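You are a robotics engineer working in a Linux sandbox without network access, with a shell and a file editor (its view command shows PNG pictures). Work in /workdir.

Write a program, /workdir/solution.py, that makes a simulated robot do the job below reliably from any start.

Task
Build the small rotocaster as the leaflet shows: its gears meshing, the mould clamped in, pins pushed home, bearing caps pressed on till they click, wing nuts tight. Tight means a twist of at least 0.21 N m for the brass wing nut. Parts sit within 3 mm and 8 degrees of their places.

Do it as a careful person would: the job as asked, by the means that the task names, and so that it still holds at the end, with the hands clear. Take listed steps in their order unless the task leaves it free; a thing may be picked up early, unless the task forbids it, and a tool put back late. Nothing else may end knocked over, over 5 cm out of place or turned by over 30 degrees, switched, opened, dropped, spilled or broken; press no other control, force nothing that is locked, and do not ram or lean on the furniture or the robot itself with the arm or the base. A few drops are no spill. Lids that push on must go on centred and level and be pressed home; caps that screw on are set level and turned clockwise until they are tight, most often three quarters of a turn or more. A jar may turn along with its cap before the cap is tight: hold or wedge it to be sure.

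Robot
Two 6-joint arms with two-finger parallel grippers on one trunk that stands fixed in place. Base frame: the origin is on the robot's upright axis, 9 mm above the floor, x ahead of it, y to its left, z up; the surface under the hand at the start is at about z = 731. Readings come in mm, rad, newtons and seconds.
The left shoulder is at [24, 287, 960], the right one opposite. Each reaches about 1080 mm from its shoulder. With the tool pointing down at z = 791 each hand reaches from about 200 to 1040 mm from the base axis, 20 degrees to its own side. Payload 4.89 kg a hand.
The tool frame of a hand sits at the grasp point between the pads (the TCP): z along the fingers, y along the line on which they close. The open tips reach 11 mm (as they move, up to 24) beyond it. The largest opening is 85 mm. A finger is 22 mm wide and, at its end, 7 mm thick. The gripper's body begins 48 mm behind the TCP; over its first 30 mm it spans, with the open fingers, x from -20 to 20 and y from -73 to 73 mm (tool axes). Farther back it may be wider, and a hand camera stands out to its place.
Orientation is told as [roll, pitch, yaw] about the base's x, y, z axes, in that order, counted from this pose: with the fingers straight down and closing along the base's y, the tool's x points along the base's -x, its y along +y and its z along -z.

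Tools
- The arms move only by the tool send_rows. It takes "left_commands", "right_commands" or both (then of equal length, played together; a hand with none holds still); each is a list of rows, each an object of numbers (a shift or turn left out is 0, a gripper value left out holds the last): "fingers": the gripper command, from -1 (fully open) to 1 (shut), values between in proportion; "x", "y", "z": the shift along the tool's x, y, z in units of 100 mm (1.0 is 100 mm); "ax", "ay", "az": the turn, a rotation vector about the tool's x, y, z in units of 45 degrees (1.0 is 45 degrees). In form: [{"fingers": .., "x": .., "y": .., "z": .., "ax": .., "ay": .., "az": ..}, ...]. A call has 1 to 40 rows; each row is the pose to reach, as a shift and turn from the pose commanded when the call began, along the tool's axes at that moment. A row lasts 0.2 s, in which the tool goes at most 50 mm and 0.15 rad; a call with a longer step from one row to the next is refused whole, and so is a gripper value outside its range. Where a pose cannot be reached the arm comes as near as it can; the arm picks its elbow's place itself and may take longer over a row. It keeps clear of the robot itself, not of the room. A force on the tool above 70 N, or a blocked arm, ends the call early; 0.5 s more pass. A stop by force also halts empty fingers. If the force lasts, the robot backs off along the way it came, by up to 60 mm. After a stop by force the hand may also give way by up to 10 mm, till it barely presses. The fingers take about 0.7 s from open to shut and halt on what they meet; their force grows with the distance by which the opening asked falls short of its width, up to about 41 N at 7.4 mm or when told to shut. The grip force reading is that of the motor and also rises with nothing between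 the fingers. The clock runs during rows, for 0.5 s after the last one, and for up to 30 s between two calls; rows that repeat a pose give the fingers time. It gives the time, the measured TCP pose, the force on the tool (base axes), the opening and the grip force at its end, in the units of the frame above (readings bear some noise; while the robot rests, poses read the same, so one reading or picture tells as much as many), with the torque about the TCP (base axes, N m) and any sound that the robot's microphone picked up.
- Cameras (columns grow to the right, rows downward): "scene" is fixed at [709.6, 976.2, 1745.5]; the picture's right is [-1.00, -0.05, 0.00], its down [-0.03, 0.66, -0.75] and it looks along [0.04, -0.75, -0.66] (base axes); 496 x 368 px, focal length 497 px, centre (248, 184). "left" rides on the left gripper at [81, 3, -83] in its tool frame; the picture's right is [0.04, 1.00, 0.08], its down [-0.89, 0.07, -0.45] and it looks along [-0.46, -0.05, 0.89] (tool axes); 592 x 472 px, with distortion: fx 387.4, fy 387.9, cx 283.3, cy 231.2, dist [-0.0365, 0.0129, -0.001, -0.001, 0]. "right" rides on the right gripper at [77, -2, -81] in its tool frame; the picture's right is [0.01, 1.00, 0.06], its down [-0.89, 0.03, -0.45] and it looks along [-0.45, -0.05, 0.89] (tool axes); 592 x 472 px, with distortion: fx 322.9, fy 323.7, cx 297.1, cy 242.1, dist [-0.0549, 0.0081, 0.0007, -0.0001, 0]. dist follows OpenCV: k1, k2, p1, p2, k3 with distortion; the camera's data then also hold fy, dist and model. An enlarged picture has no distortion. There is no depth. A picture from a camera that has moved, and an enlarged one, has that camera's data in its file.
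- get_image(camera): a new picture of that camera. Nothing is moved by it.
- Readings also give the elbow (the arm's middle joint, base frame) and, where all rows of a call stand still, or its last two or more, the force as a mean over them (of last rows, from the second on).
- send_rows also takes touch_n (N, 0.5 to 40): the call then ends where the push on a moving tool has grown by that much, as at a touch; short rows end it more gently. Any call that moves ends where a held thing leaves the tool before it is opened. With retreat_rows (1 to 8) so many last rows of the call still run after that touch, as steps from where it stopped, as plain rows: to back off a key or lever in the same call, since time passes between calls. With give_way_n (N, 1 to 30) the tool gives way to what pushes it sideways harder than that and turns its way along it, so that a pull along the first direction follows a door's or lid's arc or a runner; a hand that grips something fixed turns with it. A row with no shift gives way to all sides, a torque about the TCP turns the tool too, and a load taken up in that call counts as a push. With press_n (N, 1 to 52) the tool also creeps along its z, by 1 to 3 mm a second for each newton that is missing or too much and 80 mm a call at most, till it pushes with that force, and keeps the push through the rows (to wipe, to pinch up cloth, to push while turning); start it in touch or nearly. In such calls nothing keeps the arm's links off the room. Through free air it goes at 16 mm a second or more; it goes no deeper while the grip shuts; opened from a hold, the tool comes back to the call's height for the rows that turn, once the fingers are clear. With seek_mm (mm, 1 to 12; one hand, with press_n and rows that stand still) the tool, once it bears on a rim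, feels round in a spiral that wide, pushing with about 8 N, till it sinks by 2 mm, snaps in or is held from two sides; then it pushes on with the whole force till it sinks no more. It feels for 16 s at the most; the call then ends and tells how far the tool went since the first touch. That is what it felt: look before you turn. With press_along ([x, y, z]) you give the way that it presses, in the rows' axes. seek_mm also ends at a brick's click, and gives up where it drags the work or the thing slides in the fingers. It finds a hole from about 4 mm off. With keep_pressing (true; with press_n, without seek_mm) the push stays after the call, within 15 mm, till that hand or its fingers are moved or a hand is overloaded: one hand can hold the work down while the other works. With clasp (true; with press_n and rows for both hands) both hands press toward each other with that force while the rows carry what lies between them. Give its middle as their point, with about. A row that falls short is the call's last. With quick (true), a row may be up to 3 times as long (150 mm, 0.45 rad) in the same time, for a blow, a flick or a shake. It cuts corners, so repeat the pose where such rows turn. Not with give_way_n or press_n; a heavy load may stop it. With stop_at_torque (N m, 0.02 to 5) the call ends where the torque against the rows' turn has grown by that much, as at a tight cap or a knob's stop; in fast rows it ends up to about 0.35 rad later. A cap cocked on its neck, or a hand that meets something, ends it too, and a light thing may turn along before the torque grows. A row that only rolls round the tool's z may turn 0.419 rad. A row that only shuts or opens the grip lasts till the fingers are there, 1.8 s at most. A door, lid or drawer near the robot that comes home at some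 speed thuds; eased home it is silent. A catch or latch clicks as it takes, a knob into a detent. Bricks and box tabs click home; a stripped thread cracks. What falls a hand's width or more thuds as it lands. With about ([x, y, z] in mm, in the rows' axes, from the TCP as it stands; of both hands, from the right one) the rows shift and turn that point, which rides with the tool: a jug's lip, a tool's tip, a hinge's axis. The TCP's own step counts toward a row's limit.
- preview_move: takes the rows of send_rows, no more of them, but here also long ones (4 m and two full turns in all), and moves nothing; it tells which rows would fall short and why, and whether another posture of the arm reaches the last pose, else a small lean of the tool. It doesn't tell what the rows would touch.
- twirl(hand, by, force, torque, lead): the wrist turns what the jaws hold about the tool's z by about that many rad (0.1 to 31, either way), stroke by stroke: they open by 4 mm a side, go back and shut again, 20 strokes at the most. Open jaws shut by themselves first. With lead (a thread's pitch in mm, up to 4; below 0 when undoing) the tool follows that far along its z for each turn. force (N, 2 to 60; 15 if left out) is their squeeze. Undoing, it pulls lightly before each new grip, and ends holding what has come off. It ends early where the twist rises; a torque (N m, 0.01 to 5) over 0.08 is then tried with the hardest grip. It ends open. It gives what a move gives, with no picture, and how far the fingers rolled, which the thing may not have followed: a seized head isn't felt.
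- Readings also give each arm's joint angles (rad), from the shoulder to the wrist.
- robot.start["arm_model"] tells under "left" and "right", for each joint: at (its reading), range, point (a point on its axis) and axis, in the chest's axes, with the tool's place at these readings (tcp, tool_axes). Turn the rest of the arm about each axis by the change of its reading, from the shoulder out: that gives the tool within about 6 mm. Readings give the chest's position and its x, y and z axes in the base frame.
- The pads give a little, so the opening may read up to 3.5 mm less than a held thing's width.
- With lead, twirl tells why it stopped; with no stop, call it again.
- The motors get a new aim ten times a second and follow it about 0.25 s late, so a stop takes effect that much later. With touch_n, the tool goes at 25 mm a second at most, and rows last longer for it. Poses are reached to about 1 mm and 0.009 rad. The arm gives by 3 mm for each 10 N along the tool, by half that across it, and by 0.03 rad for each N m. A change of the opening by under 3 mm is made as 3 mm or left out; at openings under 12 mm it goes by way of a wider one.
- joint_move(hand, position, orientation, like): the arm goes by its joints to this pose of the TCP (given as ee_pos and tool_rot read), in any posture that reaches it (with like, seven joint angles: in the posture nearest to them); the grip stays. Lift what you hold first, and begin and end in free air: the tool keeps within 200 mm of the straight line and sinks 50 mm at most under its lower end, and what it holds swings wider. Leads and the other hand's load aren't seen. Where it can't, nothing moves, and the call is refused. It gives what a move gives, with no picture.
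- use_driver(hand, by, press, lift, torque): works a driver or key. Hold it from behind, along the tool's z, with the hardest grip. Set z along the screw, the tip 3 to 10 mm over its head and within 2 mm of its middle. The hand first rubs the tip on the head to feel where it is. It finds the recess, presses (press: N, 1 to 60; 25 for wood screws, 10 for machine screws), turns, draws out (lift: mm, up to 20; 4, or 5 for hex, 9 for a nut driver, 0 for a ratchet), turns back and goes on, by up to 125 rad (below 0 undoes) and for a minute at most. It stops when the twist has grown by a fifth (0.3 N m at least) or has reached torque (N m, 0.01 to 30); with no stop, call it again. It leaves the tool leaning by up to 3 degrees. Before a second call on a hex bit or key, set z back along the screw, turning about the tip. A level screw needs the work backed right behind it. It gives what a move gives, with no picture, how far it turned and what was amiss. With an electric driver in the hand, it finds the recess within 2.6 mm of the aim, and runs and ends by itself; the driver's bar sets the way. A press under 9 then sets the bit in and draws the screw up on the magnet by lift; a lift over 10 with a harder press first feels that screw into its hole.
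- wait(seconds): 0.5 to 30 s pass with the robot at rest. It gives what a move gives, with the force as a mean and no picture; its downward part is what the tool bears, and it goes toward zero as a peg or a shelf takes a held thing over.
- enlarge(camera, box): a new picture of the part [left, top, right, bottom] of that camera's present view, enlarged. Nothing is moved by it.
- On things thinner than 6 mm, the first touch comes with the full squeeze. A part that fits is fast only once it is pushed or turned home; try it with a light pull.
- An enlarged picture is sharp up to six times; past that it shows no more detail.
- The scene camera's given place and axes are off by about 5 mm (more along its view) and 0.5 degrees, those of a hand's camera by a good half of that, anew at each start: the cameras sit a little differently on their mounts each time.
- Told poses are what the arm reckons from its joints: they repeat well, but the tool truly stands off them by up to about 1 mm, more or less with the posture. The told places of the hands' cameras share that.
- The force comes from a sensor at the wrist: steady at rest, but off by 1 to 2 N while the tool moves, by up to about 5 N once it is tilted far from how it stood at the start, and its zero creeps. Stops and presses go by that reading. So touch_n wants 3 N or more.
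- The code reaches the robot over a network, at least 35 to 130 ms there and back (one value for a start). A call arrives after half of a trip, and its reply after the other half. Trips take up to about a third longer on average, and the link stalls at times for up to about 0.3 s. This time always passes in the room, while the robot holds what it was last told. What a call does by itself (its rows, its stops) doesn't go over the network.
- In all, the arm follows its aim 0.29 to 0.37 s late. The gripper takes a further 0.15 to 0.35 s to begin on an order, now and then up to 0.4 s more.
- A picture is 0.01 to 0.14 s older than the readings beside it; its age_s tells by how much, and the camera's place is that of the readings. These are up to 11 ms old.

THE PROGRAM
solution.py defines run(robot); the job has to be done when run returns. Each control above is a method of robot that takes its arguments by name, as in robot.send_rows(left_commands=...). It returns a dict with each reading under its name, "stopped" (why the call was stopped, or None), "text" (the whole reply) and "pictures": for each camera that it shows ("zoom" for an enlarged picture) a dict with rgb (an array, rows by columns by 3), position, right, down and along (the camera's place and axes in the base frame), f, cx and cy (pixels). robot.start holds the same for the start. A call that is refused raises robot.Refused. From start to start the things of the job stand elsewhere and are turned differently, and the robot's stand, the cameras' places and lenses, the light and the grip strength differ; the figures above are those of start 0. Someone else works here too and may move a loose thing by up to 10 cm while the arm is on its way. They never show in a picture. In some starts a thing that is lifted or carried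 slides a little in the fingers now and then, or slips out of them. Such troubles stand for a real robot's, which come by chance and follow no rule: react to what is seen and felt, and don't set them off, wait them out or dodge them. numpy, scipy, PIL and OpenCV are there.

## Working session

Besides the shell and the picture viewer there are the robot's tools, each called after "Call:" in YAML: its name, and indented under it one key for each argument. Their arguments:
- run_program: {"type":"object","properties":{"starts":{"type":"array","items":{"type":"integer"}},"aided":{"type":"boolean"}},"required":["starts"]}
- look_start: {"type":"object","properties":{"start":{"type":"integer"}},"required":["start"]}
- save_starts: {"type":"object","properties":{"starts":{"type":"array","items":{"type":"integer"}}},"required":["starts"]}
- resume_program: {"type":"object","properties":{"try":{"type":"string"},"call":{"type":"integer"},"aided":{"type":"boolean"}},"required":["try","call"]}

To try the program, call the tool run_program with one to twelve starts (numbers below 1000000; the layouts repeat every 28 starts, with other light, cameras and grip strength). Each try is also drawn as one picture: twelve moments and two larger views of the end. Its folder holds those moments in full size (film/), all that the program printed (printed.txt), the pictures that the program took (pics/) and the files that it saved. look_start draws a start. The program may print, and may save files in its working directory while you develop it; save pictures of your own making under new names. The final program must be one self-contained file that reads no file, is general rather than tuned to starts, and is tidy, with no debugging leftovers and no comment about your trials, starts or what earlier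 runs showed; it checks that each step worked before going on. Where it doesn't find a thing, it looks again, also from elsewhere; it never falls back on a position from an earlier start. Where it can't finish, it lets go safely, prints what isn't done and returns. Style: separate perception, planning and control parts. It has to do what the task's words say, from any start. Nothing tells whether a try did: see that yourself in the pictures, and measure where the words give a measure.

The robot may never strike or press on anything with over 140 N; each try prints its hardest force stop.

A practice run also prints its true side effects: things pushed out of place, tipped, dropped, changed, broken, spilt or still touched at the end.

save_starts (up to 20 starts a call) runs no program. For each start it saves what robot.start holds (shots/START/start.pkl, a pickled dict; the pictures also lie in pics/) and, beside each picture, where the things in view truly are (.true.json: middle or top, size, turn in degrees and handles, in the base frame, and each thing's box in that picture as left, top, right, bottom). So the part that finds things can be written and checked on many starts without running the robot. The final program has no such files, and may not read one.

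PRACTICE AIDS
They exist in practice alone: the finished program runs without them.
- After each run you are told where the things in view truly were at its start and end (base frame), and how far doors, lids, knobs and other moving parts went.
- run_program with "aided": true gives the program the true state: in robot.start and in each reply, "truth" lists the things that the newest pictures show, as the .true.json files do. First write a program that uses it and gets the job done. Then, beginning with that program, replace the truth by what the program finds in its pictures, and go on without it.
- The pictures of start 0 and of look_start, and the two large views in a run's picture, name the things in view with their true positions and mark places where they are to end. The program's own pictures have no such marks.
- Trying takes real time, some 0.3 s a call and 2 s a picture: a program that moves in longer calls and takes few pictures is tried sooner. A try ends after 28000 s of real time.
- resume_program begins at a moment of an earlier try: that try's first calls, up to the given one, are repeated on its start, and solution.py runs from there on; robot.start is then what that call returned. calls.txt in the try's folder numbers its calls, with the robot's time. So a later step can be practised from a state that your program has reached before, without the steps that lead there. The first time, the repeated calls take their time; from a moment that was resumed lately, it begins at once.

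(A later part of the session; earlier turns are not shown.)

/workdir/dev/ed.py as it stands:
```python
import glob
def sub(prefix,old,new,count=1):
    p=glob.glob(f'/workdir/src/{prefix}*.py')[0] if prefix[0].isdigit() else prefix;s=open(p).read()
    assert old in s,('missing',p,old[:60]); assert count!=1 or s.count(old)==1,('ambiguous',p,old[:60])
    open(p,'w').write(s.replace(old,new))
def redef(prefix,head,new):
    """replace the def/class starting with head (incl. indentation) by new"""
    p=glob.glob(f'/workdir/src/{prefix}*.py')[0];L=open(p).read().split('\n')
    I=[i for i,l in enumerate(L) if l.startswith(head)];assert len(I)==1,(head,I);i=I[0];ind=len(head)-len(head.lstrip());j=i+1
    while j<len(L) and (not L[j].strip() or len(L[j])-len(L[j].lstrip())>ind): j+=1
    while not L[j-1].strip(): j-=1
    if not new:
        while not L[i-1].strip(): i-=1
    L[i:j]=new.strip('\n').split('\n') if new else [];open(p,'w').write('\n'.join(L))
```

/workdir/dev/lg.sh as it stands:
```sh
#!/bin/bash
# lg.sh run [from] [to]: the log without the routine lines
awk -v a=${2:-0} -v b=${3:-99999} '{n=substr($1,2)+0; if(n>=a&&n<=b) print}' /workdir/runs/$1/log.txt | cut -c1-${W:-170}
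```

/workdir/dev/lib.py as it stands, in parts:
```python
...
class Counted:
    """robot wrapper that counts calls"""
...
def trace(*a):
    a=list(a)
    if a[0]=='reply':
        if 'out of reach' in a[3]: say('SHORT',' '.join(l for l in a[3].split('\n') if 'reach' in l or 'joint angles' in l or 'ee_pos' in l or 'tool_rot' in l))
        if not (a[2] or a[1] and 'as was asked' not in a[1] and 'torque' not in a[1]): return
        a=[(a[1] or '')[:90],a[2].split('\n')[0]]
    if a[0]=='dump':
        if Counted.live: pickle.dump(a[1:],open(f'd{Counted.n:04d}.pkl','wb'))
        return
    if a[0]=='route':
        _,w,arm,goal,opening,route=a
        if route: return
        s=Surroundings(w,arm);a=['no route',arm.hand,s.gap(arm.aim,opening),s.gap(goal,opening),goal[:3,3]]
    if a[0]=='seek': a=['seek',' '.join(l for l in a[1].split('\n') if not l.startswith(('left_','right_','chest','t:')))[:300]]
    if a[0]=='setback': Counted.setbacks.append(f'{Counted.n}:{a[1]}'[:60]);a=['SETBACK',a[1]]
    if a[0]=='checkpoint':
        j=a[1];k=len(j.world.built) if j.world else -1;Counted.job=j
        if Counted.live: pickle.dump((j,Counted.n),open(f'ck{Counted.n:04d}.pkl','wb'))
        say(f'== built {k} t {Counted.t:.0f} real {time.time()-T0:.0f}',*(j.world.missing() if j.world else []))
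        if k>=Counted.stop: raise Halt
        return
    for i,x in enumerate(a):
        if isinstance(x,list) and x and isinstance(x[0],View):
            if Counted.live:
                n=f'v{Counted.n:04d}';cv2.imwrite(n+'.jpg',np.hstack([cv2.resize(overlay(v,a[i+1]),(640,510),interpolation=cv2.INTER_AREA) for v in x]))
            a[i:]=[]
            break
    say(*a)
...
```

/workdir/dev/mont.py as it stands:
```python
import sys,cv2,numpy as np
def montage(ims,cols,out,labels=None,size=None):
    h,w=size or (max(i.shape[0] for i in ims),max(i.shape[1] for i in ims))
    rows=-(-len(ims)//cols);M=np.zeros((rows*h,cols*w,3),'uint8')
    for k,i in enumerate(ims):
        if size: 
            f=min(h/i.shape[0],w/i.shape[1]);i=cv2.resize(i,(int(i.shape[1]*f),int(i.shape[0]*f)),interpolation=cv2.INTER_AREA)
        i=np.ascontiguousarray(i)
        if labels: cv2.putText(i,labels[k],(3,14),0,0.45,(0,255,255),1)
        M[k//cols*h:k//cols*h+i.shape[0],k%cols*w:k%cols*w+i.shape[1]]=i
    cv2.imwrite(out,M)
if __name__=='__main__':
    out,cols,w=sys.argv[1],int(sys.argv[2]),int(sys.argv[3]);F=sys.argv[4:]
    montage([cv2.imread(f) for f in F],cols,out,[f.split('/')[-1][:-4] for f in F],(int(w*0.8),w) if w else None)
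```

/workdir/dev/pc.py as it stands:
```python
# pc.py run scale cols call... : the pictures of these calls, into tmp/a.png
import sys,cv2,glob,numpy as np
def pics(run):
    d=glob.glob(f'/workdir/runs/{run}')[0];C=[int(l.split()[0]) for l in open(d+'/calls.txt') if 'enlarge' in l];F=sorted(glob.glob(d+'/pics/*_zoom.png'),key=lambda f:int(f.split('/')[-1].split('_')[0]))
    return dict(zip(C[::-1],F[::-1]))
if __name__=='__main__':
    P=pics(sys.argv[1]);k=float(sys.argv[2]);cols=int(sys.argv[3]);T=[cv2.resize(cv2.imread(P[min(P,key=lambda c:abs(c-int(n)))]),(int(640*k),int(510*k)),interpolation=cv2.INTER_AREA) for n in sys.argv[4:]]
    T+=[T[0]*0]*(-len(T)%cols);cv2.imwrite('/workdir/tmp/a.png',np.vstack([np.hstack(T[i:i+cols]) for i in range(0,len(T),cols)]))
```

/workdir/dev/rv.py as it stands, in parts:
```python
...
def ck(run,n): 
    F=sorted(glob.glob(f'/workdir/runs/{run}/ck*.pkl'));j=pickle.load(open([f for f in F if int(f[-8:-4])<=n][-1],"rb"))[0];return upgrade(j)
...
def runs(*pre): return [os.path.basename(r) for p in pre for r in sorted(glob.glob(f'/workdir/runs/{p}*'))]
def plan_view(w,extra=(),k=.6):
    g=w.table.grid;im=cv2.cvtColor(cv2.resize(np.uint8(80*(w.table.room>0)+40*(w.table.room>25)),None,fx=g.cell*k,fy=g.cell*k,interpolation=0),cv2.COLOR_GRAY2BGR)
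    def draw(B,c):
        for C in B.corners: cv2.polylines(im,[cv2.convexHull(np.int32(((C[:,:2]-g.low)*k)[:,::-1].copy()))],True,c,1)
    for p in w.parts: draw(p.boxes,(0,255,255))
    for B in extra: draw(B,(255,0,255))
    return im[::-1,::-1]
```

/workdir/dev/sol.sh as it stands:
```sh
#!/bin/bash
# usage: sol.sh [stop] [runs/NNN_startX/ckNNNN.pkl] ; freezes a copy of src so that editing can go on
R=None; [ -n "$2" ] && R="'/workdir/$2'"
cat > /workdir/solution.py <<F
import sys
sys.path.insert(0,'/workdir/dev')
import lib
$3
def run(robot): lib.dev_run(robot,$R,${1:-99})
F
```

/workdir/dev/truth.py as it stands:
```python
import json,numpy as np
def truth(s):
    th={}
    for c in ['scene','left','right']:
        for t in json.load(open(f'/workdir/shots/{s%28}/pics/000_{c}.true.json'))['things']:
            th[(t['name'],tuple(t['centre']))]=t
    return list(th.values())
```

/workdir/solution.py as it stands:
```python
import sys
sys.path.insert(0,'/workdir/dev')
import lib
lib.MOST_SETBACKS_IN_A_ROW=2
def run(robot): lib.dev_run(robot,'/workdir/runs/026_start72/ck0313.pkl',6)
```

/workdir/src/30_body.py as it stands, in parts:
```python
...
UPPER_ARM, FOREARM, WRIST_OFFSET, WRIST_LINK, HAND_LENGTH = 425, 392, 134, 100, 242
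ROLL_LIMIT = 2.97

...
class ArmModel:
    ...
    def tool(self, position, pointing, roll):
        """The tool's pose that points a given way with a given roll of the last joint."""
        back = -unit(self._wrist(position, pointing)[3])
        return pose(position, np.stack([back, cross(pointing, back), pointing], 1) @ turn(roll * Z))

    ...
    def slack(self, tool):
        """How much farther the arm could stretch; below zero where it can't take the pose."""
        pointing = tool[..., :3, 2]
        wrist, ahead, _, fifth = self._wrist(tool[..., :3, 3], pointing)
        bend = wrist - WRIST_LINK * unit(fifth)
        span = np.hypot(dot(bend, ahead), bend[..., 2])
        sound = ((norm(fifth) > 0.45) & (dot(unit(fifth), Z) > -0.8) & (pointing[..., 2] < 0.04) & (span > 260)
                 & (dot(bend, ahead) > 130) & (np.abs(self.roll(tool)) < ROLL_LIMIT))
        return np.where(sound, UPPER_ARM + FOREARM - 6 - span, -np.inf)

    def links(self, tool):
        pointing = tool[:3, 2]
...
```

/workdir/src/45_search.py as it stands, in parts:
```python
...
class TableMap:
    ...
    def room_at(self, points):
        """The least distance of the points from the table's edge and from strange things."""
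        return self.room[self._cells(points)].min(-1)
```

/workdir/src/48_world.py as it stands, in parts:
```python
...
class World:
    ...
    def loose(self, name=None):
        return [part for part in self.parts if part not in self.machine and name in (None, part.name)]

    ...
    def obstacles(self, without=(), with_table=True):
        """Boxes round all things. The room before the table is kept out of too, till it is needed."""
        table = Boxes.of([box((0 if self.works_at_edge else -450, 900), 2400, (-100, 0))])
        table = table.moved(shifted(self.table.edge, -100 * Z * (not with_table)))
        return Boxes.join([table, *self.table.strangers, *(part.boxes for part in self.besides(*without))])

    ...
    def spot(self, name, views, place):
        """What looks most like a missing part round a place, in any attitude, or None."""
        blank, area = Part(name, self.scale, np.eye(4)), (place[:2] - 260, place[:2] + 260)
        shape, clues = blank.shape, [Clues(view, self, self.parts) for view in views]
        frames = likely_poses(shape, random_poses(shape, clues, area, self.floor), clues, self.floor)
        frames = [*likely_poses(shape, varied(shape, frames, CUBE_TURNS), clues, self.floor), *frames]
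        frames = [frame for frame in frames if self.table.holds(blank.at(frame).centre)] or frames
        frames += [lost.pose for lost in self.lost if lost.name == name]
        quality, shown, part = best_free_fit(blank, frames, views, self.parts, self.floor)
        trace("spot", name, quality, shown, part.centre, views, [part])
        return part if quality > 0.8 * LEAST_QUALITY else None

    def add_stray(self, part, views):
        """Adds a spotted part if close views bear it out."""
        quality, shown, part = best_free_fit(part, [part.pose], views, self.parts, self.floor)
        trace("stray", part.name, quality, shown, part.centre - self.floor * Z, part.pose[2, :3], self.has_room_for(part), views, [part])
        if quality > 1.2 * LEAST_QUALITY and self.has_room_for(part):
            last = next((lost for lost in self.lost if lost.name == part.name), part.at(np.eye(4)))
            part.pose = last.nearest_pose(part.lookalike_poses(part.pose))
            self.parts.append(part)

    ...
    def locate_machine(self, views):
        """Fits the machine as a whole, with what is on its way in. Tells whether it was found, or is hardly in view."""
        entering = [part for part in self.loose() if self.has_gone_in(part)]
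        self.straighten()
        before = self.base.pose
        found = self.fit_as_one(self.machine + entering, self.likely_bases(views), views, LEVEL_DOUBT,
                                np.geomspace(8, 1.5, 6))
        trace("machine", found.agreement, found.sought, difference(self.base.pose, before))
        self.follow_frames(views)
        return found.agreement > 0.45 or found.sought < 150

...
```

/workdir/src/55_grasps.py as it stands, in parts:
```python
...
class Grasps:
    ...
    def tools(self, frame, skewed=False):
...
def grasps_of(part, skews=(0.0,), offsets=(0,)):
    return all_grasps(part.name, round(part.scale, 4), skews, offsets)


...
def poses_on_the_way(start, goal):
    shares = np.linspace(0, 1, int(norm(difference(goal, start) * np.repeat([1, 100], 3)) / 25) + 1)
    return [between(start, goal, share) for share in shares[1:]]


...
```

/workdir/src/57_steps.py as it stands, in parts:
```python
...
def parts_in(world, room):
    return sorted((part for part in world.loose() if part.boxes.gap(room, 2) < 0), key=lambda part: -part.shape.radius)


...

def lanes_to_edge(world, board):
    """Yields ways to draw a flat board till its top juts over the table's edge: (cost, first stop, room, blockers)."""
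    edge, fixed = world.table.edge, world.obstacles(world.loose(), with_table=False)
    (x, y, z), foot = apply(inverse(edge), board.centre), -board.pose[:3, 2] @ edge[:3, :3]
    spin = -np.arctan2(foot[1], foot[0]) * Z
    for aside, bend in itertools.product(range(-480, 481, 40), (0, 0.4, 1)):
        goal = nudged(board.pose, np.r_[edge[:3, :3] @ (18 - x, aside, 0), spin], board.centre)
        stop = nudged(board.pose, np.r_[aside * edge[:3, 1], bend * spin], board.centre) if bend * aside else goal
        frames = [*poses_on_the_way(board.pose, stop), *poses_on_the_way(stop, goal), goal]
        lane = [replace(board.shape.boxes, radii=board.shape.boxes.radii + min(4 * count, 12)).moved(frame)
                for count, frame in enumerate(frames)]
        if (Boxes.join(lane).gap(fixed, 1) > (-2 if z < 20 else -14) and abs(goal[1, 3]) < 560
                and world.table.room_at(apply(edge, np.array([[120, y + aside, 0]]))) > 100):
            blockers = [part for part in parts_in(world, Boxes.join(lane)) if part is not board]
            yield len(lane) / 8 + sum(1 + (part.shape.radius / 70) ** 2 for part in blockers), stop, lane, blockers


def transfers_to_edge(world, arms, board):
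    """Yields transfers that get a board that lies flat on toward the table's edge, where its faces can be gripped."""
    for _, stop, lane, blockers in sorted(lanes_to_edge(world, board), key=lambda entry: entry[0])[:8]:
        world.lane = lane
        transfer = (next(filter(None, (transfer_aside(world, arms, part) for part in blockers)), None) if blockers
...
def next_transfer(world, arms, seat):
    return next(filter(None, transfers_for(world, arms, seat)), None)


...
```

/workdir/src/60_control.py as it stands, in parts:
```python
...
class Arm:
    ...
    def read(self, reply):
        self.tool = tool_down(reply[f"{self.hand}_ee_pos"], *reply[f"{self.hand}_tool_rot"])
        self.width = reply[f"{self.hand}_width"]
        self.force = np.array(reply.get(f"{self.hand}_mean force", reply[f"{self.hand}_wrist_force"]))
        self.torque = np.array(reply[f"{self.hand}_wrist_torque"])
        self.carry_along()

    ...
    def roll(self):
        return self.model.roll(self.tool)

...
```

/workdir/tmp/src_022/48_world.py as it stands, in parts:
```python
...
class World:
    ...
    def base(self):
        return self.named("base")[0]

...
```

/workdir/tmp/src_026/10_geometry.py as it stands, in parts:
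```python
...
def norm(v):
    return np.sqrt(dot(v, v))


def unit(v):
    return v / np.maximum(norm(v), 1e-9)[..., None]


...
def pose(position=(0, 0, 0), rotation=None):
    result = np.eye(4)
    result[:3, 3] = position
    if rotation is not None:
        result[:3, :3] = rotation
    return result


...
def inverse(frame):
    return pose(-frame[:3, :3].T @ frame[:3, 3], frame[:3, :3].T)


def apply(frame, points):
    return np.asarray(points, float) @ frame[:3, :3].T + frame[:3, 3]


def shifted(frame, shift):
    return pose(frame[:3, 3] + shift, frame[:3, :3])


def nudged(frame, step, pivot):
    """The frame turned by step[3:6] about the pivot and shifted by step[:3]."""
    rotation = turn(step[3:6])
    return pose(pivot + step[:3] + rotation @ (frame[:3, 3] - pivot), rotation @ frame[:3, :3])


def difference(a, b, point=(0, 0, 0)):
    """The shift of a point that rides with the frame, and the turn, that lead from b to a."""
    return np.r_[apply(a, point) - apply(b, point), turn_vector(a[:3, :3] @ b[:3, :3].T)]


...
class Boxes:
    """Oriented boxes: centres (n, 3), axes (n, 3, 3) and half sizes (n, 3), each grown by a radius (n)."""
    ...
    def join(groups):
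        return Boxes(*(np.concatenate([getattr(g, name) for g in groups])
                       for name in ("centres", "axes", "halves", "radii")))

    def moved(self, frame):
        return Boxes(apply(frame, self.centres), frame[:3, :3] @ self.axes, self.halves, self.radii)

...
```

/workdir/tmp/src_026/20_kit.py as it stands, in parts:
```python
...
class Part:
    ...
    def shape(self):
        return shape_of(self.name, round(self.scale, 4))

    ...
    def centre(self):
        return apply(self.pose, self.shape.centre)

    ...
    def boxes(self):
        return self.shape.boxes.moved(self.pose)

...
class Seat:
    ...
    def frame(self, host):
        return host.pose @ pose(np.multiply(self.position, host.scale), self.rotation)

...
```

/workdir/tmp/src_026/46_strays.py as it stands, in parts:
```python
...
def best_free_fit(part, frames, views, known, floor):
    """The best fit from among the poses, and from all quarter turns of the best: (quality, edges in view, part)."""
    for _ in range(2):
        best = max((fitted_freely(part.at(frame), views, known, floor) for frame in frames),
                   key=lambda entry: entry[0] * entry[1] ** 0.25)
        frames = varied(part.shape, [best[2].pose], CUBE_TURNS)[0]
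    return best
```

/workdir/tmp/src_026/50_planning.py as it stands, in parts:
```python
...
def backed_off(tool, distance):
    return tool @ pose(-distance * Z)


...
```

```bash
cd /workdir/dev && export OMP_NUM_THREADS=1 OPENBLAS_NUM_THREADS=1 && cat > /tmp/e1.py <<'E'
from ed import *
sub('30','''        span = np.hypot(dot(bend, ahead), bend[..., 2])
        sound = ((norm(fifth) > 0.45) & (dot(unit(fifth), Z) > -0.8) & (pointing[..., 2] < 0.04) & (span > 260)
                 & (dot(bend, ahead) > 130) & (np.abs(self.roll(tool)) < ROLL_LIMIT))
''','''        span = np.hypot(dot(bend, ahead), bend[..., 2])
        pitch = (np.arctan2(dot(bend, ahead), bend[..., 2]) + np.arctan2(fifth[..., 2], dot(fifth, ahead))
                 + np.arccos(np.clip((FOREARM ** 2 + span ** 2 - UPPER_ARM ** 2) / (2 * FOREARM * span), -1, 1)))
        sound = ((norm(fifth) > 0.45) & (dot(unit(fifth), Z) > -0.8) & (pointing[..., 2] < 0.04) & (span > 260)
                 & (dot(bend, ahead) > 130) & (pitch < PITCH_LIMIT) & (np.abs(self.roll(tool)) < ROLL_LIMIT))
''')
sub('30','ROLL_LIMIT = 2.97','PITCH_LIMIT, ROLL_LIMIT = 4.72, 2.97')
E
python3 /tmp/e1.py 2>&1 || PYTHONPATH=. python3 /tmp/e1.py; cat > t3.py <<'E'
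from rv import *
j=ck('029_start72',357);w=j.world
print(w.table.edge[:3,3], w.base.pose[:3,3], w.floor)
b=w.loose('rest')[0]
print(b.centre)
for dx in (-100,-50,0,50):
  print('edge',w.table.edge[0,3]+dx)
  for arm in j.arms:
    ok=[]
    for y in range(-900,901,50):
        f=shifted(b.pose,np.r_[dx,y-b.centre[1],0]);g=grasps_of(b);T=g.tools(f)
        m=(T[:,0,2]>.9)&(arm.model.slack(T)>0)&(arm.model.slack(backed_off(T,55))>0)
        m2=(T[:,0,2]>.6)&(arm.model.slack(T)>0)&(arm.model.slack(backed_off(T,55))>0)
        ok.append('X' if m.any() else 'o' if m2.any() else '.')
    print(arm.hand.ljust(6),''.join(ok))
print('room  ',''.join('T' if w.table.room_at(np.array([[750.,y,0]]))>60 else '.' for y in range(-900,901,50)))
for r in runs('025','026'):
    try: w=ck(r,60).world
    except Exception as e: continue
    if w: print(r,w.table.edge[:2,3].round(),np.arctan2(w.table.edge[1,0],w.table.edge[0,0]).round(2),w.site[:2,3],''.join('T' if w.table.room_at(np.array([[750.,y,0]]))>60 else '.' for y in range(-900,901,50)))
E
python3 t3.py
```

```text
Traceback (most recent call last):
  File "/tmp/e1.py", line 1, in <module>
    from ed import *
ModuleNotFoundError: No module named 'ed'
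[605.   -95.   747.03] [ 787.29 -100.46  747.02] 747.0252486991776
[ 626.86 -468.53  755.53]
edge 505.0
left   .......ooXXXXXXXXXX..................
right  .................XXXXXXXXXXXoo.......
edge 555.0
left   ........oXXXXXXXXXXXX...............o
right  X...............XXXXXXXXXXXXo........
edge 605.0
left   ........ooXXXXXXXXXXXXX............XX
right  XX............XXXXXXXXXXXXXoo........
edge 655.0
left   .........oXXXXXXXXXXXXXooo.o.....XXXX
right  XXX......ooooXXXXXXXXXXXXXXo.........
room   .....TTTTTTTTTTTTTTTTTTTTTTT.........
025_start58 [600.  68.] 0.07 [720.  50.] ........TTTTTTTTTTTTTTTTTTTTTTT......
025_start59 [640. -52.] -0.01 [800. 100.] ......TTT........TTTTTTTTTTTT........
025_start60 [ 575. -170.] -0.05 [ 840.2  -199.77] ...TTTTTTTTTTTTTTTTTTTTTTTT..........
025_start65 [588. 165.] 0.0 [720. 150.] ..........TTTTTTTTTTTTTTTTTTTTTTTT...
025_start67 [570. 122.] 0.09 [700. 100.] .........TTTTTTTTTTTTTTTTTTTTTTTT....
025_start70 [600.  -8.] 0.1 [740. -50.] ......TTTTTTTTTTTTTTTTTTTTTTTT.......
026_start72 [605. -95.] 0.02 [ 780. -100.] .....TTTTTTTTTTTTTTTTTTTTTTT.........
026_start75 [602. 140.] -0.08 [720. -75.] ..........TTTTTTTTTTTTTTTTTTTTTTTT...
026_start78 [578. -50.] 0.02 [780. -50.] ......TTTTTTTTTTTTTTTTTTTTTTT........
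026_start79 [612. 270.] -0.02 [740. 150.] ............TTTTTTTTTTTTTTTTTTTTTTTT.
026_start81 [ 548. -235.] -0.11 [ 800. -200.] ..TTTTTTTTTTTTTTTTTTTTTTTT...........
026_start83 [580.  90.] 0.05 [760. 100.] ........TTTTTTTTTTTTTTTTTTTTTTTT.....
026_start87 [638. -50.] 0.0 [ 760. -100.] ......TTTTTTTTTTTTTTTTTTTTTTT........
026_start98 [600.  -8.] 0.1 [780. -50.] ......TTTTTTTTTTTTTTTTTTTTTTTT.......
```

```bash
cd /workdir/dev && export OMP_NUM_THREADS=1 OPENBLAS_NUM_THREADS=1 && cat > /tmp/e1.py <<'E'
from ed import *
sub('57','abs(goal[1, 3]) < 560','abs(goal[1, 3]) < 370')
sub('57','range(-480, 481, 40)','range(-600, 601, 30)')
E
PYTHONPATH=. python3 /tmp/e1.py; cat > t3.py <<'E'
from rv import *
for run,n in (('026_start72',313),('029_start72',357)):
    j=ck(run,n);w=j.world
    seat=[s for s in SEATS if s not in w.built][0]
    print(run,seat.name,[ (p.name,p.centre.round()) for p in w.loose('rest')])
    for k in range(8):
        t0=time.time();t=next_transfer(w,j.arms,seat)
        if not t: print('none',time.time()-t0);break
        print(t.part.name,t.arm.hand,t.is_pressed,t.seat and t.seat.name,t.pick.tool[:3,3],t.pick.tool[:3,2],t.put.frame[:3,3],round(time.time()-t0))
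        t.part.pose=t.put.frame
        if t.is_pressed: w.works_at_edge=True
        if t.seat: break
E
python3 t3.py
```

```text
026_start72 rest [('rest', array([ 886., -386.,  756.]))]
none 1.0723319053649902
029_start72 rest [('rest', array([ 627., -469.,  756.]))]
rest right True None [ 626.86 -468.53  785.13] [ 0.  0. -1.] [ 679.47 -347.29  755.51] 1
rest left False rest [ 577.9  -345.2   755.56] [ 0.95 -0.32 -0.  ] [ 786.66 -146.99  755.4 ] 0
```

```bash
cd /workdir/dev && export OMP_NUM_THREADS=1 OPENBLAS_NUM_THREADS=1 && cat > t2.py <<'E'
from rv import *
j=ck('026_start72',313);w=j.world
b=w.loose('rest')[0]
L=sorted(lanes_to_edge(w,b),key=lambda e:e[0])
for c,stop,lane,bl in L: print(round(c,1),stop[:3,3],lane[-1].centres,[p.name for p in bl])
cv2.imwrite('/workdir/tmp/a.png',plan_view(w,L[0][2] if L else []))
E
python3 t2.py
```

```text
(no output)
```

View /workdir/tmp/a.png

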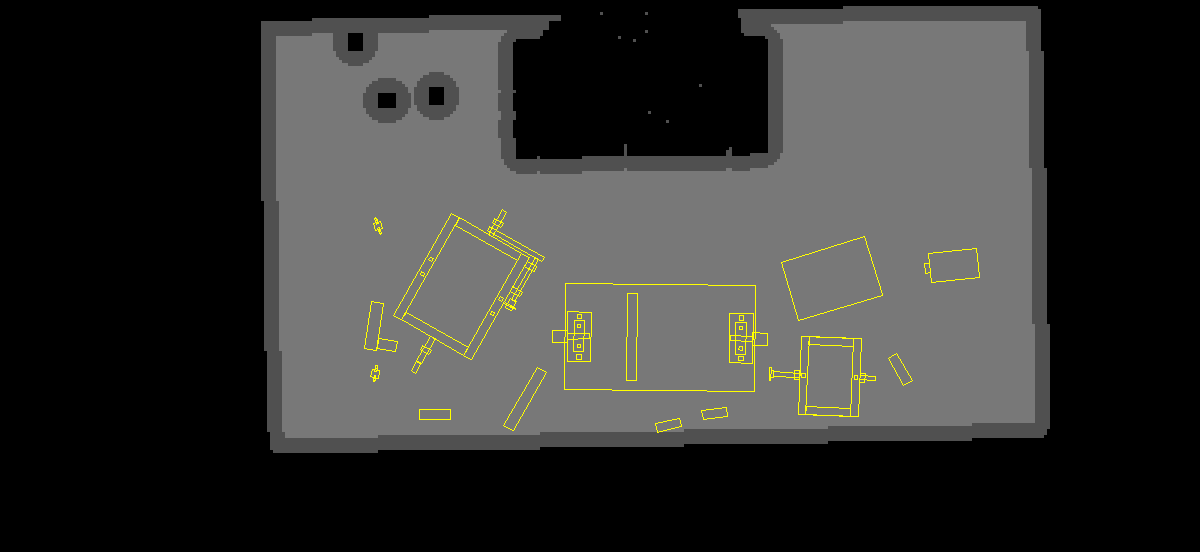

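```bash
cd /workdir/dev && export OMP_NUM_THREADS=1 OPENBLAS_NUM_THREADS=1 && cat > /tmp/e1.py <<'E'
from ed import *
redef('57','def lanes_to_edge','''def lanes_to_edge(world, board):
    """Yields ways to draw a flat board till its top juts over the table's edge: (cost, first stop, room, blockers).

    A level hand reaches the edge only between the shoulders. From elsewhere the board is then drawn along the edge.
    """
    edge, fixed = world.table.edge, world.obstacles(world.loose(), with_table=False)
    (x, y, z), foot = apply(inverse(edge), board.centre), -board.pose[:3, 2] @ edge[:3, :3]
    spin = -np.arctan2(foot[1], foot[0]) * Z
    for aside, bend in itertools.product(range(-600, 601, 30), (0, 0.4, 1)):
        goal = nudged(board.pose, np.r_[edge[:3, :3] @ (18 - x, aside, 0), spin], board.centre)
        stop = nudged(board.pose, np.r_[aside * edge[:3, 1], bend * spin], board.centre) if bend * aside else goal
        frames = [*poses_on_the_way(board.pose, stop), *poses_on_the_way(stop, goal), goal]
        lane = [replace(board.shape.boxes, radii=board.shape.boxes.radii + min(4 * count, 12)).moved(frame)
                for count, frame in enumerate(frames)]
        beyond = max(0, abs(goal[1, 3]) - 380)
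        if (beyond <= 180 * (x > 60) and Boxes.join(lane).gap(fixed, 1) > (-2 if z < 20 else -14)
                and world.table.room_at(apply(edge, np.array([[120, y + aside, 0]]))) > 100):
            blockers = [part for part in parts_in(world, Boxes.join(lane)) if part is not board]
            cost = len(lane) / 8 + 2 * (beyond > 0) + sum(1 + (part.shape.radius / 70) ** 2 for part in blockers)
            yield cost, stop, lane, blockers
''')
E
PYTHONPATH=. python3 /tmp/e1.py; python3 t3.py; cd ..; dev/sol.sh 6 runs/026_start72/ck0313.pkl "lib.MOST_SETBACKS_IN_A_ROW=4"
```

```text
026_start72 rest [('rest', array([ 886., -386.,  756.]))]
inner frame right False None [ 663.98 -380.66  783.57] [ 0.  0. -1.] [ 795.48 -593.95  747.03] 1
rest right True None [ 885.62 -386.04  785.32] [ 0. -0. -1.] [ 682.55 -480.75  755.45] 1
rest right True None [ 631.93 -481.92  785.32] [-0.  0. -1.] [ 679.78 -360.78  755.45] 0
rest left False rest [ 578.21 -358.7   755.7 ] [ 0.95 -0.32 -0.  ] [ 787.16 -146.65  755.43] 0
029_start72 rest [('rest', array([ 627., -469.,  756.]))]
rest right True None [ 626.86 -468.53  785.13] [ 0.  0. -1.] [ 680.16 -377.28  755.51] 0
rest left False None [ 577.94 -347.28  755.61] [ 0.95 -0.32 -0.  ] [985.     0.   747.03] 0
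rest left False rest [979.4    3.23 847.57] [ 0.43 -0.25 -0.87] [ 786.66 -146.99  755.4 ] 0
```

Call:
resume_program:
  try: "026_start72"
  call: 313

```text
start 72: the program ran to its end; ended at 789 s after 106 calls; force stops 0; side effects: none; picture: runs/030_start72/film.png
truly, at the start (base frame, mm): caster base middle [960.0, -136.0, 773.0], turned 94.0 degrees; caster upright middle [816.0, -429.0, 806.0], turned 166.0 degrees; locking pin middle [695.0, -18.0, 756.0], turned -98.0 degrees; loading rest middle [955.0, -433.0, 798.0], turned 20.0 degrees; caster upright middle [785.0, -179.0, 806.0], turned 3.0 degrees; locking pin middle [655.0, -11.0, 756.0], turned -95.0 degrees; loading rest middle [888.0, -391.0, 798.0], turned -15.0 degrees; outer frame middle [857.0, 207.0, 763.0], turned -11.0 degrees; inner frame middle [723.0, -371.0, 781.0], turned -2.0 degrees; trial mould middle [907.0, -587.0, 769.0], turned 96.0 degrees; clamp bar middle [713.0, -179.0, 753.0], turned 28.0 degrees; caster crank middle [804.0, 360.0, 758.0], turned 68.0 degrees; long bearing cap middle [771.0, 11.0, 755.0], turned 94.0 degrees; long bearing cap middle [747.0, -84.0, 755.0], turned -135.0 degrees; short bearing cap middle [641.0, -114.0, 755.0], turned 104.0 degrees; short bearing cap middle [661.0, -191.0, 755.0], turned -82.0 degrees
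truly, at the end (base frame, mm): caster base middle [788.0, -100.0, 773.0], turned 89.0 degrees; caster upright middle [786.0, -234.0, 825.0], turned -91.0 degrees; locking pin middle [789.0, 48.0, 784.0], turned 172.0 degrees; loading rest middle [789.0, -53.0, 807.0], turned 89.0 degrees; caster upright middle [790.0, 35.0, 825.0], turned 89.0 degrees; locking pin middle [786.0, -248.0, 784.0], turned 6.0 degrees; loading rest middle [788.0, -147.0, 807.0], turned 89.0 degrees; outer frame middle [860.0, 225.0, 763.0], turned 150.0 degrees; inner frame middle [786.0, -600.0, 781.0], turned 120.0 degrees; trial mould middle [907.0, -587.0, 769.0], turned 96.0 degrees; clamp bar middle [685.0, 125.0, 753.0], turned 60.0 degrees; caster crank middle [804.0, 360.0, 758.0], turned 68.0 degrees; long bearing cap middle [660.0, 275.0, 755.0], turned 180.0 degrees; long bearing cap middle [736.0, -505.0, 755.0], turned 119.0 degrees; short bearing cap middle [641.0, -114.0, 755.0], turned 104.0 degrees; short bearing cap middle [661.0, -191.0, 755.0], turned -82.0 degrees
calls 419 t 789 real 176 setbacks 2
```

```bash
cd /workdir && W=160 dev/lg.sh 030_start72 | grep -v review | tail -42; python3 dev/build.py tmp/final.py
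```

```text
[325] drawn [-0.23  0.17  3.25] False
[331] confirm inner frame 0.77
[331] == built 5 t 621 real 27
[333] machine 0.8 458 [ 0.    0.09  0.02  0.    0.   -0.  ]
[336] confirm rest 0.95
[341] wiped [ 0.97  0.12  0.8   0.   -0.01  0.  ] [1.2 2.5 9.9]
[342] stopped in row 3 (right hand): the held thing left the tool; the commanded pose is now the 
[342] == built 5 t 651 real 50 rest
[344] machine 0.81 23 [ 0.04  0.94 -0.   -0.   -0.    0.  ]
[350] machine 0.84 321 [-0.59 -1.12 -0.    0.   -0.   -0.  ]
[350] spot rest 0.78 1.5 [ 628.41 -476.34  755.5 ]
[356] stray rest 0.91 1.44 [ 628.19 -476.19    8.01] [-1. -0. -0.] True
[358] confirm rest 0.94
[362] wiped [ 0.58 -0.18 -0.4  -0.    0.   -0.01] [-0.5 -2.1  7.1]
[363] == built 5 t 691 real 84 rest
[365] machine 0.88 30 [ 0.14  0.68 -0.    0.   -0.    0.  ]
[371] machine 0.88 1460 [-0.52 -0.57  0.    0.   -0.   -0.  ]
[371] spot rest 0.81 1.48 [ 625.65 -357.32  755.5 ]
[377] stray rest 0.79 1.51 [ 625.77 -357.55    8.46] [-1.    0.   -0.01] True
[379] confirm rest 0.77
[379] SETBACK the rest has shifted
[379] == built 5 t 724 real 114
[381] machine 0.9 178 [ 0.71  0.14 -0.    0.    0.   -0.  ]
[383] confirm rest 0.78
[386] grip rest left 0.05 6.01 0.0 90.3
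[387] drawn [-0.02 -0.46  1.61] False
[387] no route left 16.52 18.0 [ 782.65 -146.47  887.9 ]
[393] measure 94 r80 b95 u96 r91
[393] line up [-6.89 -0.4  11.34] [ 0.16  5.67 -0.01]
[398] measure 91 r85 b94 u92 r92
[398] line up [ 0.58  0.76 -0.02] [ 0.38 -0.53 -0.18]
[402] measure 93 r85 b95 u91 r92
[402] line up [ 0.19  0.25 -0.27] [ 0.01 -0.12 -0.17]
[403] in [-0.79  0.47  6.57]
[407] measure 95 r95 b93 u92 r92
[407] line up [ 1.65 -0.7   0.18] [-0.4  -0.27 -0.07]
[413] measure 95 r95 b94 u91 r91
[413] line up [ 0.21 -0.11 -0.12] [ 0.03  0.19 -0.07]
[414] in [ 0.54 -0.14  0.19]
[419] measure 94 r83 b94 u91 r94
[419] seated rest [0.05 0.01 0.12] [ 0.22 -0.12  0.06]
[419] == built 6 t 789 real 176
unused name centre 179
unused name is_rod 184
unused name is_rough 185
unused name alike 355
unused name hides_its_top 357
unused name backing 518
unused name play 519
unused name widths 1787
unused name is_pressed 1859
unused name is_pick 1878
unused name widths 1883
unused name passes 1884
unused name shown 1478
unused name shown 1483
unused name before 1541
unused __getitem__
unused name free 2427
3033 lines
```

```bash
cd /workdir && cat dev/build.py && cat src/60_control.py src/65_looking.py
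```

```text
# concatenates src into solution.py without the traces
import ast,glob,sys
text='\n\n\n'.join(open(f).read().strip('\n') for f in sorted(glob.glob('/workdir/src/*.py')))+'\n'
drop=set()
for n in ast.walk(ast.parse(text)):
    if isinstance(n,ast.Expr) and isinstance(n.value,ast.Call) and getattr(n.value.func,'id','')=='trace': drop|=set(range(n.lineno-1,n.end_lineno))
L=[l for i,l in enumerate(text.split('\n')) if i not in drop];text='\n'.join(L)
compile(text,'solution.py','exec');assert 'trace("' not in text
for i,l in enumerate(L):
    if len(l)>120: print('long',len(l),l.strip()[:70])
T=ast.parse(text);used={n.id for n in ast.walk(T) if isinstance(n,ast.Name) and isinstance(n.ctx,ast.Load)}|{n.attr for n in ast.walk(T) if isinstance(n,ast.Attribute) and isinstance(n.ctx,ast.Load)}
for n in ast.walk(T):
    if isinstance(n,(ast.FunctionDef,ast.ClassDef)) and n.name not in used and n.name not in('run','__init__'): print('unused',n.name)
    if isinstance(n,ast.alias) and (n.asname or n.name) not in used: print('unused import',n.name)
    if isinstance(n,(ast.FunctionDef,ast.Module)):
        N=[m for m in ast.walk(n) if isinstance(m,ast.Name)];U={m.id for m in N if isinstance(m.ctx,ast.Load)}
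        for m in N:
            if isinstance(m.ctx,ast.Store) and m.id not in U and m.id!='_': print('unused name',m.id,m.lineno)
open(sys.argv[1] if len(sys.argv)>1 else '/workdir/solution.py','w').write(text);print(len(L),'lines')
# ======================================================================================================================
# Control: the arms
# ======================================================================================================================

MOST_ROWS = 40


def steps_between(start, goal, shift=ROW_SHIFT, angle=ROW_TURN):
    """Poses, one to a row, on the straight way from the start to the goal."""
    way = difference(goal, start)
    count = int(max(norm(way[:3]) / shift, norm(way[3:]) / angle)) + 1
    return [between(start, goal, (k + 1) / count) for k in range(count)]


class Arm:
    """One arm with its gripper and its camera. The aim is its commanded pose, the tool its measured one."""

    def __init__(self, rig, hand):
        self.rig, self.hand = rig, hand
        self.model = ArmModel(hand, rig.robot.start)
        self.held, self.hold, self.dropped = None, None, None
        self.whim = np.zeros((3, 3))
        self.read(rig.robot.start)
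        self.aim = self.tool
        self.camera = Camera()
        self.lens = View(rig.robot.start["pictures"][hand], self.camera, None)
        self.mount = inverse(self.tool) @ self.lens.told

    def read(self, reply):
        self.tool = tool_down(reply[f"{self.hand}_ee_pos"], *reply[f"{self.hand}_tool_rot"])
        self.width = reply[f"{self.hand}_width"]
        self.force = np.array(reply.get(f"{self.hand}_mean force", reply[f"{self.hand}_wrist_force"]))
        self.torque = np.array(reply[f"{self.hand}_wrist_torque"])
        self.carry_along()

    def carry_along(self):
        if self.held:
            self.held.pose = self.tool @ self.hold

    def take(self, part):
        """Notes that the part, as it now stands, rides with the tool."""
        self.held, self.hold = part, inverse(self.tool) @ part.pose

    @property
    def roll(self):
        return self.model.roll(self.tool)

    @property
    def other(self):
        return next(arm for arm in self.rig.arms if arm is not self)

    @property
    def eye(self):
        return (self.tool @ self.mount)[:3, 3]

    def faces(self, point):
        """Whether the point is near the middle of the camera's view."""
        return unit(apply(inverse(self.tool @ self.mount), point))[2] > 0.99

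    def dislike(self, tools):
        """A cost by the tool's attitude. Its whim is drawn anew after a setback, so that a new try goes another way."""
        return np.sum(tools[..., :3, :3] * self.whim, (-2, -1))

    def body(self, tool=None, width=None):
        tool, width = self.tool if tool is None else tool, self.width if width is None else width
        return Boxes.join([gripper_boxes(round(width)).moved(tool), self.model.links(tool)])

    def rows(self, poses, opening=None):
        rows = []
        for frame in poses:
            step = inverse(self.aim) @ frame
            values = np.r_[step[:3, 3] / 100, turn_vector(step[:3, :3]) / (45 * DEG)]
            rows.append(dict(zip(("x", "y", "z", "ax", "ay", "az"), values.tolist())))
            if opening is not None:
                rows[-1]["fingers"] = float(np.clip(1 - 2 * opening / WIDEST, -1, 1))
        return rows

    def follow(self, poses, opening=None, rest=0, **options):
        """Goes through the poses, one to a row, and rests for some rows. Tells why it was stopped, if it was."""
        return self.rig.follow({self: poses + poses[-1:] * rest}, opening, **options)

    def move(self, goal, speed=ROW_SHIFT, **options):
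        """Takes the aim straight to the goal, at so many mm a row."""
        return self.follow(steps_between(self.aim, goal, speed, min(ROW_TURN, speed / 150)), **options)

    def steer(self, goal, speed=15, rest=2, **options):
        """Takes the measured tool, which must be at rest, straight to the goal."""
        self.aim = self.tool
        return self.move(goal, speed, rest=rest, **options)

    def settle(self, goal, point, way, tolerance=0.3):
        """Steers to the goal, and comes anew till a point in the tool's frame is true across the way.

        The arm leaves out very small changes and lands a little differently each time.
        """
        self.steer(goal)
        for count in range(8):
            off = difference(goal, self.tool, point)[:3]
            if norm(cross(off, way)) < tolerance * (1 + count / 8):
                break
            aim = shifted(self.aim, 0.6 * off)
            self.follow([shifted(aim, 2 - 3 * way)] * 2 + [aim], rest=1)

    def way_left(self, home, way):
        return way @ difference(home, self.tool)[:3]

    def advance(self, home, way, beyond, **options):
        """Goes slowly along a way, without any change across it, to a little beyond a pose."""
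        return self.shift(way * (self.way_left(home, way) + beyond), 2, **options)

    def align(self, home, way):
        """Takes the tool onto the line along which it goes home, no deeper than it is."""
        self.steer(shifted(home, -self.way_left(home, way) * way), 5)

    def seek(self, way):
        """Feels round for the hole on whose rim the held part bears."""
        self.follow([self.aim] * 3, press_n=10, seek_mm=4, press_along=(way @ self.aim[:3, :3]).tolist())
        trace("seek", self.rig.robot.text)
        self.aim = self.tool

    def push(self, home, way, force, until=None):
        """Pushes home ever harder, up to a force or till a sound is heard, and eases off. Tells if it was heard."""
        free, heard = self.force, bool(until) and until in self.rig.heard
        for _ in range(30):
            load = free - self.force
            if heard or load @ way > force or self.way_left(home, way) < -7:
                break
            give = 0.1 * cross(way, cross(way, load))
            self.shift(way * np.clip(0.4 * (force - load @ way), 1.5, 5) + give, 3, rest=1)
            heard = bool(until) and until in self.rig.heard
        trace("pushed", free - self.force, heard)
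        for _ in range(8):
            if (load := (free - self.force) @ way) > 6:
                self.shift(-0.27 * load * way, 5, rest=1)
        return heard

    def draw(self, way, force):
        """Pulls the held part along a way, with no more than a force, and tells whether it came along."""
        start, free = self.aim, self.force
        if stopped := self.shift(way, 10, touch_n=force):
            self.move(start, 10, rest=1)
        trace("drawn", free - self.force, bool(stopped))
        return not stopped

    def spin(self, angle, speed, **options):
        """Rolls the tool about its own axis, by so many rad a row."""
        angles = np.linspace(0, angle, int(np.ceil(abs(angle) / speed)) + 1)[1:]
        return self.follow([self.aim @ pose(rotation=turn(step * Z)) for step in angles], **options)

    def shift(self, way, speed=15, **options):
        return self.move(shifted(self.aim, way), speed, **options)

    def set_fingers(self, opening):
        return self.follow([self.aim] * 2, opening)

    def look(self, points=None, margin=12.0):
        """A view of all that the camera sees, or one enlarged about the given points."""
        low, high = np.zeros(2), self.lens.size
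        if points is not None:
            local = apply(inverse(self.tool @ self.mount @ self.camera.frame), points)
            scale = self.lens.focal / np.maximum(local[:, 2:], 20)
            low, high = (np.clip(pick((local[:, :2] + way * margin) * scale, 0) + self.lens.middle, 0, self.lens.size)
                         for pick, way in ((np.min, -1), (np.max, 1)))
            half = self.lens.size * max(*((high - low) / self.lens.size), 1 / 6) / 2
            middle = np.clip((low + high) / 2, half, self.lens.size - half)
            low, high = middle - half, middle + half
        reply = self.rig.robot.enlarge(camera=self.hand, box=[round(float(v)) for v in (*low, *high)])
        picture = reply["pictures"]["zoom"]
        self.tool = camera_frame(picture) @ inverse(self.mount)
        self.carry_along()
        return View(picture, self.camera, Boxes.join([arm.body() for arm in self.rig.arms]))


class Rig:
    """The robot with its two arms."""

    def __init__(self, robot):
        self.robot = robot
        self.arms = [Arm(self, hand) for hand in HANDS]
        self.heard = ""

    def call(self, control, **arguments):
        try:
            reply = getattr(self.robot, control)(**arguments)
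        except self.robot.Refused as refusal:
            raise Setback(f"the robot refused a move: {refusal}") from refusal
        for arm in self.arms:
            arm.read(reply)
        self.heard = reply["text"].partition("heard:")[2]
        trace("reply", reply["stopped"], self.heard, reply["text"])
        for arm in self.arms:
            if arm.held and (arm.width < 2 or f"({arm.hand} hand): the held thing left" in reply["text"]):
                arm.held, arm.dropped, arm.aim = None, arm.held, arm.tool
                raise Setback(f"the {arm.dropped.name} has slipped out of the fingers")
        return reply["stopped"] or ("out of reach" if "out of reach" in reply["text"] else None)

    def follow(self, ways, opening=None, **options):
        """Plays the arms' lists of poses together."""
        length = max(map(len, ways.values()))
        for first in range(0, length, MOST_ROWS):
            pieces = {arm: (way + way[-1:] * (length - len(way)))[first:first + MOST_ROWS] for arm, way in ways.items()}
            stopped = self.call("send_rows", **options,
                                **{f"{arm.hand}_commands": arm.rows(piece, opening) for arm, piece in pieces.items()})
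            for arm, piece in pieces.items():
                arm.aim = arm.tool if stopped else piece[-1]
            if stopped:
                return stopped
        return None
# ======================================================================================================================
# Control: going places and looking
# ======================================================================================================================

# Poses of the left tool, mirrored for the right one, from which the table is looked over: place and told angles.
SURVEY = [
    (735, 140, 1090, 0, 10, 0), (835, 150, 1055, 0, -3, 0), (840, 400, 1055, 0, -3, 0), (840, 650, 1055, 0, -3, 0),
    (735, 650, 1090, 0, 10, 0), (735, 390, 1090, 0, 10, 0), (640, 330, 980, 0, -45, 0), (740, 330, 990, 0, 0, 95),
    (760, 330, 990, 0, 0, 160), (740, 400, 990, -15, 0, -90), (760, 260, 1000, 25, 15, 0),
]


def survey(rig):
    """Looks the table over with both hands' cameras."""
    views = []
    for stop in SURVEY:
        ways = {}
        for arm in rig.arms:
            side = arm.model.side
            x, y, z, *angles = np.multiply(stop, (1, side, 1, side * DEG, DEG, side * DEG))
            goal = tool_down((x, y, z), *angles)
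            ways[arm] = glide(arm.model, arm.aim, goal) + [goal] * 3
        if rig.follow(ways):
            raise Setback("an arm was stopped while the table was looked over")
        views += [arm.look() for arm in rig.arms]
    return views


class Scout:
    """Takes the arms from place to place, and keeps what is known of the parts up to date."""

    def __init__(self, arms, world):
        self.arms, self.world = arms, world

    def try_travel(self, arm, goal, opening=None, roundabout=True):
        """Takes the arm to the goal if there is a clear way, and tells whether there was."""
        route = Surroundings(self.world, arm).route(goal, opening, roundabout)
        trace("route", self.world, arm, goal, opening, route)
        if route and (stopped := arm.follow(route, opening, rest=2)):
            raise Setback(f"the {arm.hand} arm was stopped on its way: {stopped}")
        return bool(route)

    def park(self, arm):
        goal = parking_pose(arm, self.world.floor)
        return norm(difference(goal, arm.aim)) < 5 or self.try_travel(arm, goal)

    def travel(self, arm, goal, opening=None):
        """Takes the arm to the goal; unless there is a plain way, the other arm is first taken away."""
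        if not self.try_travel(arm, goal, opening, roundabout=False):
            self.park(arm.other)
            if not self.try_travel(arm, goal, opening):
                raise Setback(f"there is no clear way for the {arm.hand} arm")

    def face(self, arm, focus, distance, worth):
        """Takes the arm's camera to a good place to see a point from, and tells whether it got there."""
        poses = viewing_poses(self.world, arm, focus, distance, worth)
        return any(self.try_travel(arm, tool) for tool in itertools.islice(poses, 6))

    def look_round(self, focus, spread, distance, count=3):
        """Views from several sides of what lies within a spread about a point."""
        arm = min(self.arms, key=lambda arm: norm(arm.model.root - focus))
        self.park(arm.other)
        views, corners = [], focus + spread * np.r_[np.eye(3), -np.eye(3)]
        while len(views) < count:
            worth = searching_worth(self.world, focus, spread / 2, [view.eye for view in views])
            if not self.face(arm, focus, distance, worth):
                break
            views.append(arm.look(corners))
        return views

    def search(self, name, place):
        """Looks for a missing part round a place, and then closely at what seems to be it."""
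        world = self.world
        views = self.look_round(np.r_[place[:2], world.floor + 35], 250, 400)
        trace("dump", world, name, place, views)
        if len(views) > 1:
            world.review(views)
            if part := world.spot(name, views, place):
                top = np.r_[part.centre[:2], part.boxes.reach(Z) - 2]
                world.add_stray(part, self.look_round(top, 1.3 * part.shape.radius, 200 + part.shape.radius) or views)

    def inspect(self):
        """Looks the machine over from all sides."""
        self.world.review(self.look_round(self.world.base.centre + 90 * Z, 220, 400, count=4))

    def keep_track(self):
        """Glances about with both cameras, and looks for the parts that have gone, round where they were last."""
        world, views, sought = self.world, [arm.look() for arm in self.arms], []
        for part in world.loose():
            world.recheck(part, views)
        if not world.locate_machine(views):
            self.inspect()
        while part := next((lost for lost in world.lost if lost not in sought), None):
            sought.append(part)
            if part.name in world.missing() and len(sought) < 8:
                self.search(part.name, part.centre)
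        world.lost = [part for part in world.lost if part.name in world.missing()]

    def search_all_over(self, name):
        for place in self.world.table.spread_places():
            if not self.world.loose(name):
                self.search(name, place)
        if not self.world.loose(name):
            raise Setback(f"the {name} wasn't found")
```

```bash
cd /workdir/dev && cat > /tmp/e1.py <<'E'
from ed import *
sub('48','''quality, shown, part = best_free_fit(blank, frames, views, self.parts, self.floor)
        trace("spot", name, quality, shown,''','''quality, _, part = best_free_fit(blank, frames, views, self.parts, self.floor)
        trace("spot", name, quality, _,''')
sub('48','''quality, shown, part = best_free_fit(part, [part.pose], views, self.parts, self.floor)
        trace("stray", part.name, quality, shown,''','''quality, _, part = best_free_fit(part, [part.pose], views, self.parts, self.floor)
        trace("stray", part.name, quality, _,''')
sub('48','''        before = self.base.pose
''','''        trace("mark", self.base.pose)
''')
sub('48','difference(self.base.pose, before))','difference(self.base.pose, Counted.mark))')
sub('60','''        start, free = self.aim, self.force
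''','''        start = self.aim
        trace("mark", self.force)
''')
sub('60','trace("drawn", free - self.force','trace("drawn", Counted.mark - self.force')
s=open('lib.py').read().replace("    if a[0]=='dump':","    if a[0]=='mark':\n        Counted.mark=a[1];return\n    if a[0]=='dump':");open('lib.py','w').write(s)
E
PYTHONPATH=. python3 /tmp/e1.py; cd ..; python3 dev/build.py; cp -r src tmp/src_031
```

```text
unused name centre 179
unused name is_rod 184
unused name is_rough 185
unused name alike 355
unused name hides_its_top 357
unused name backing 518
unused name play 519
unused name widths 1786
unused name is_pressed 1858
unused name is_pick 1877
unused name widths 1882
unused name passes 1883
unused __getitem__
3032 lines
```

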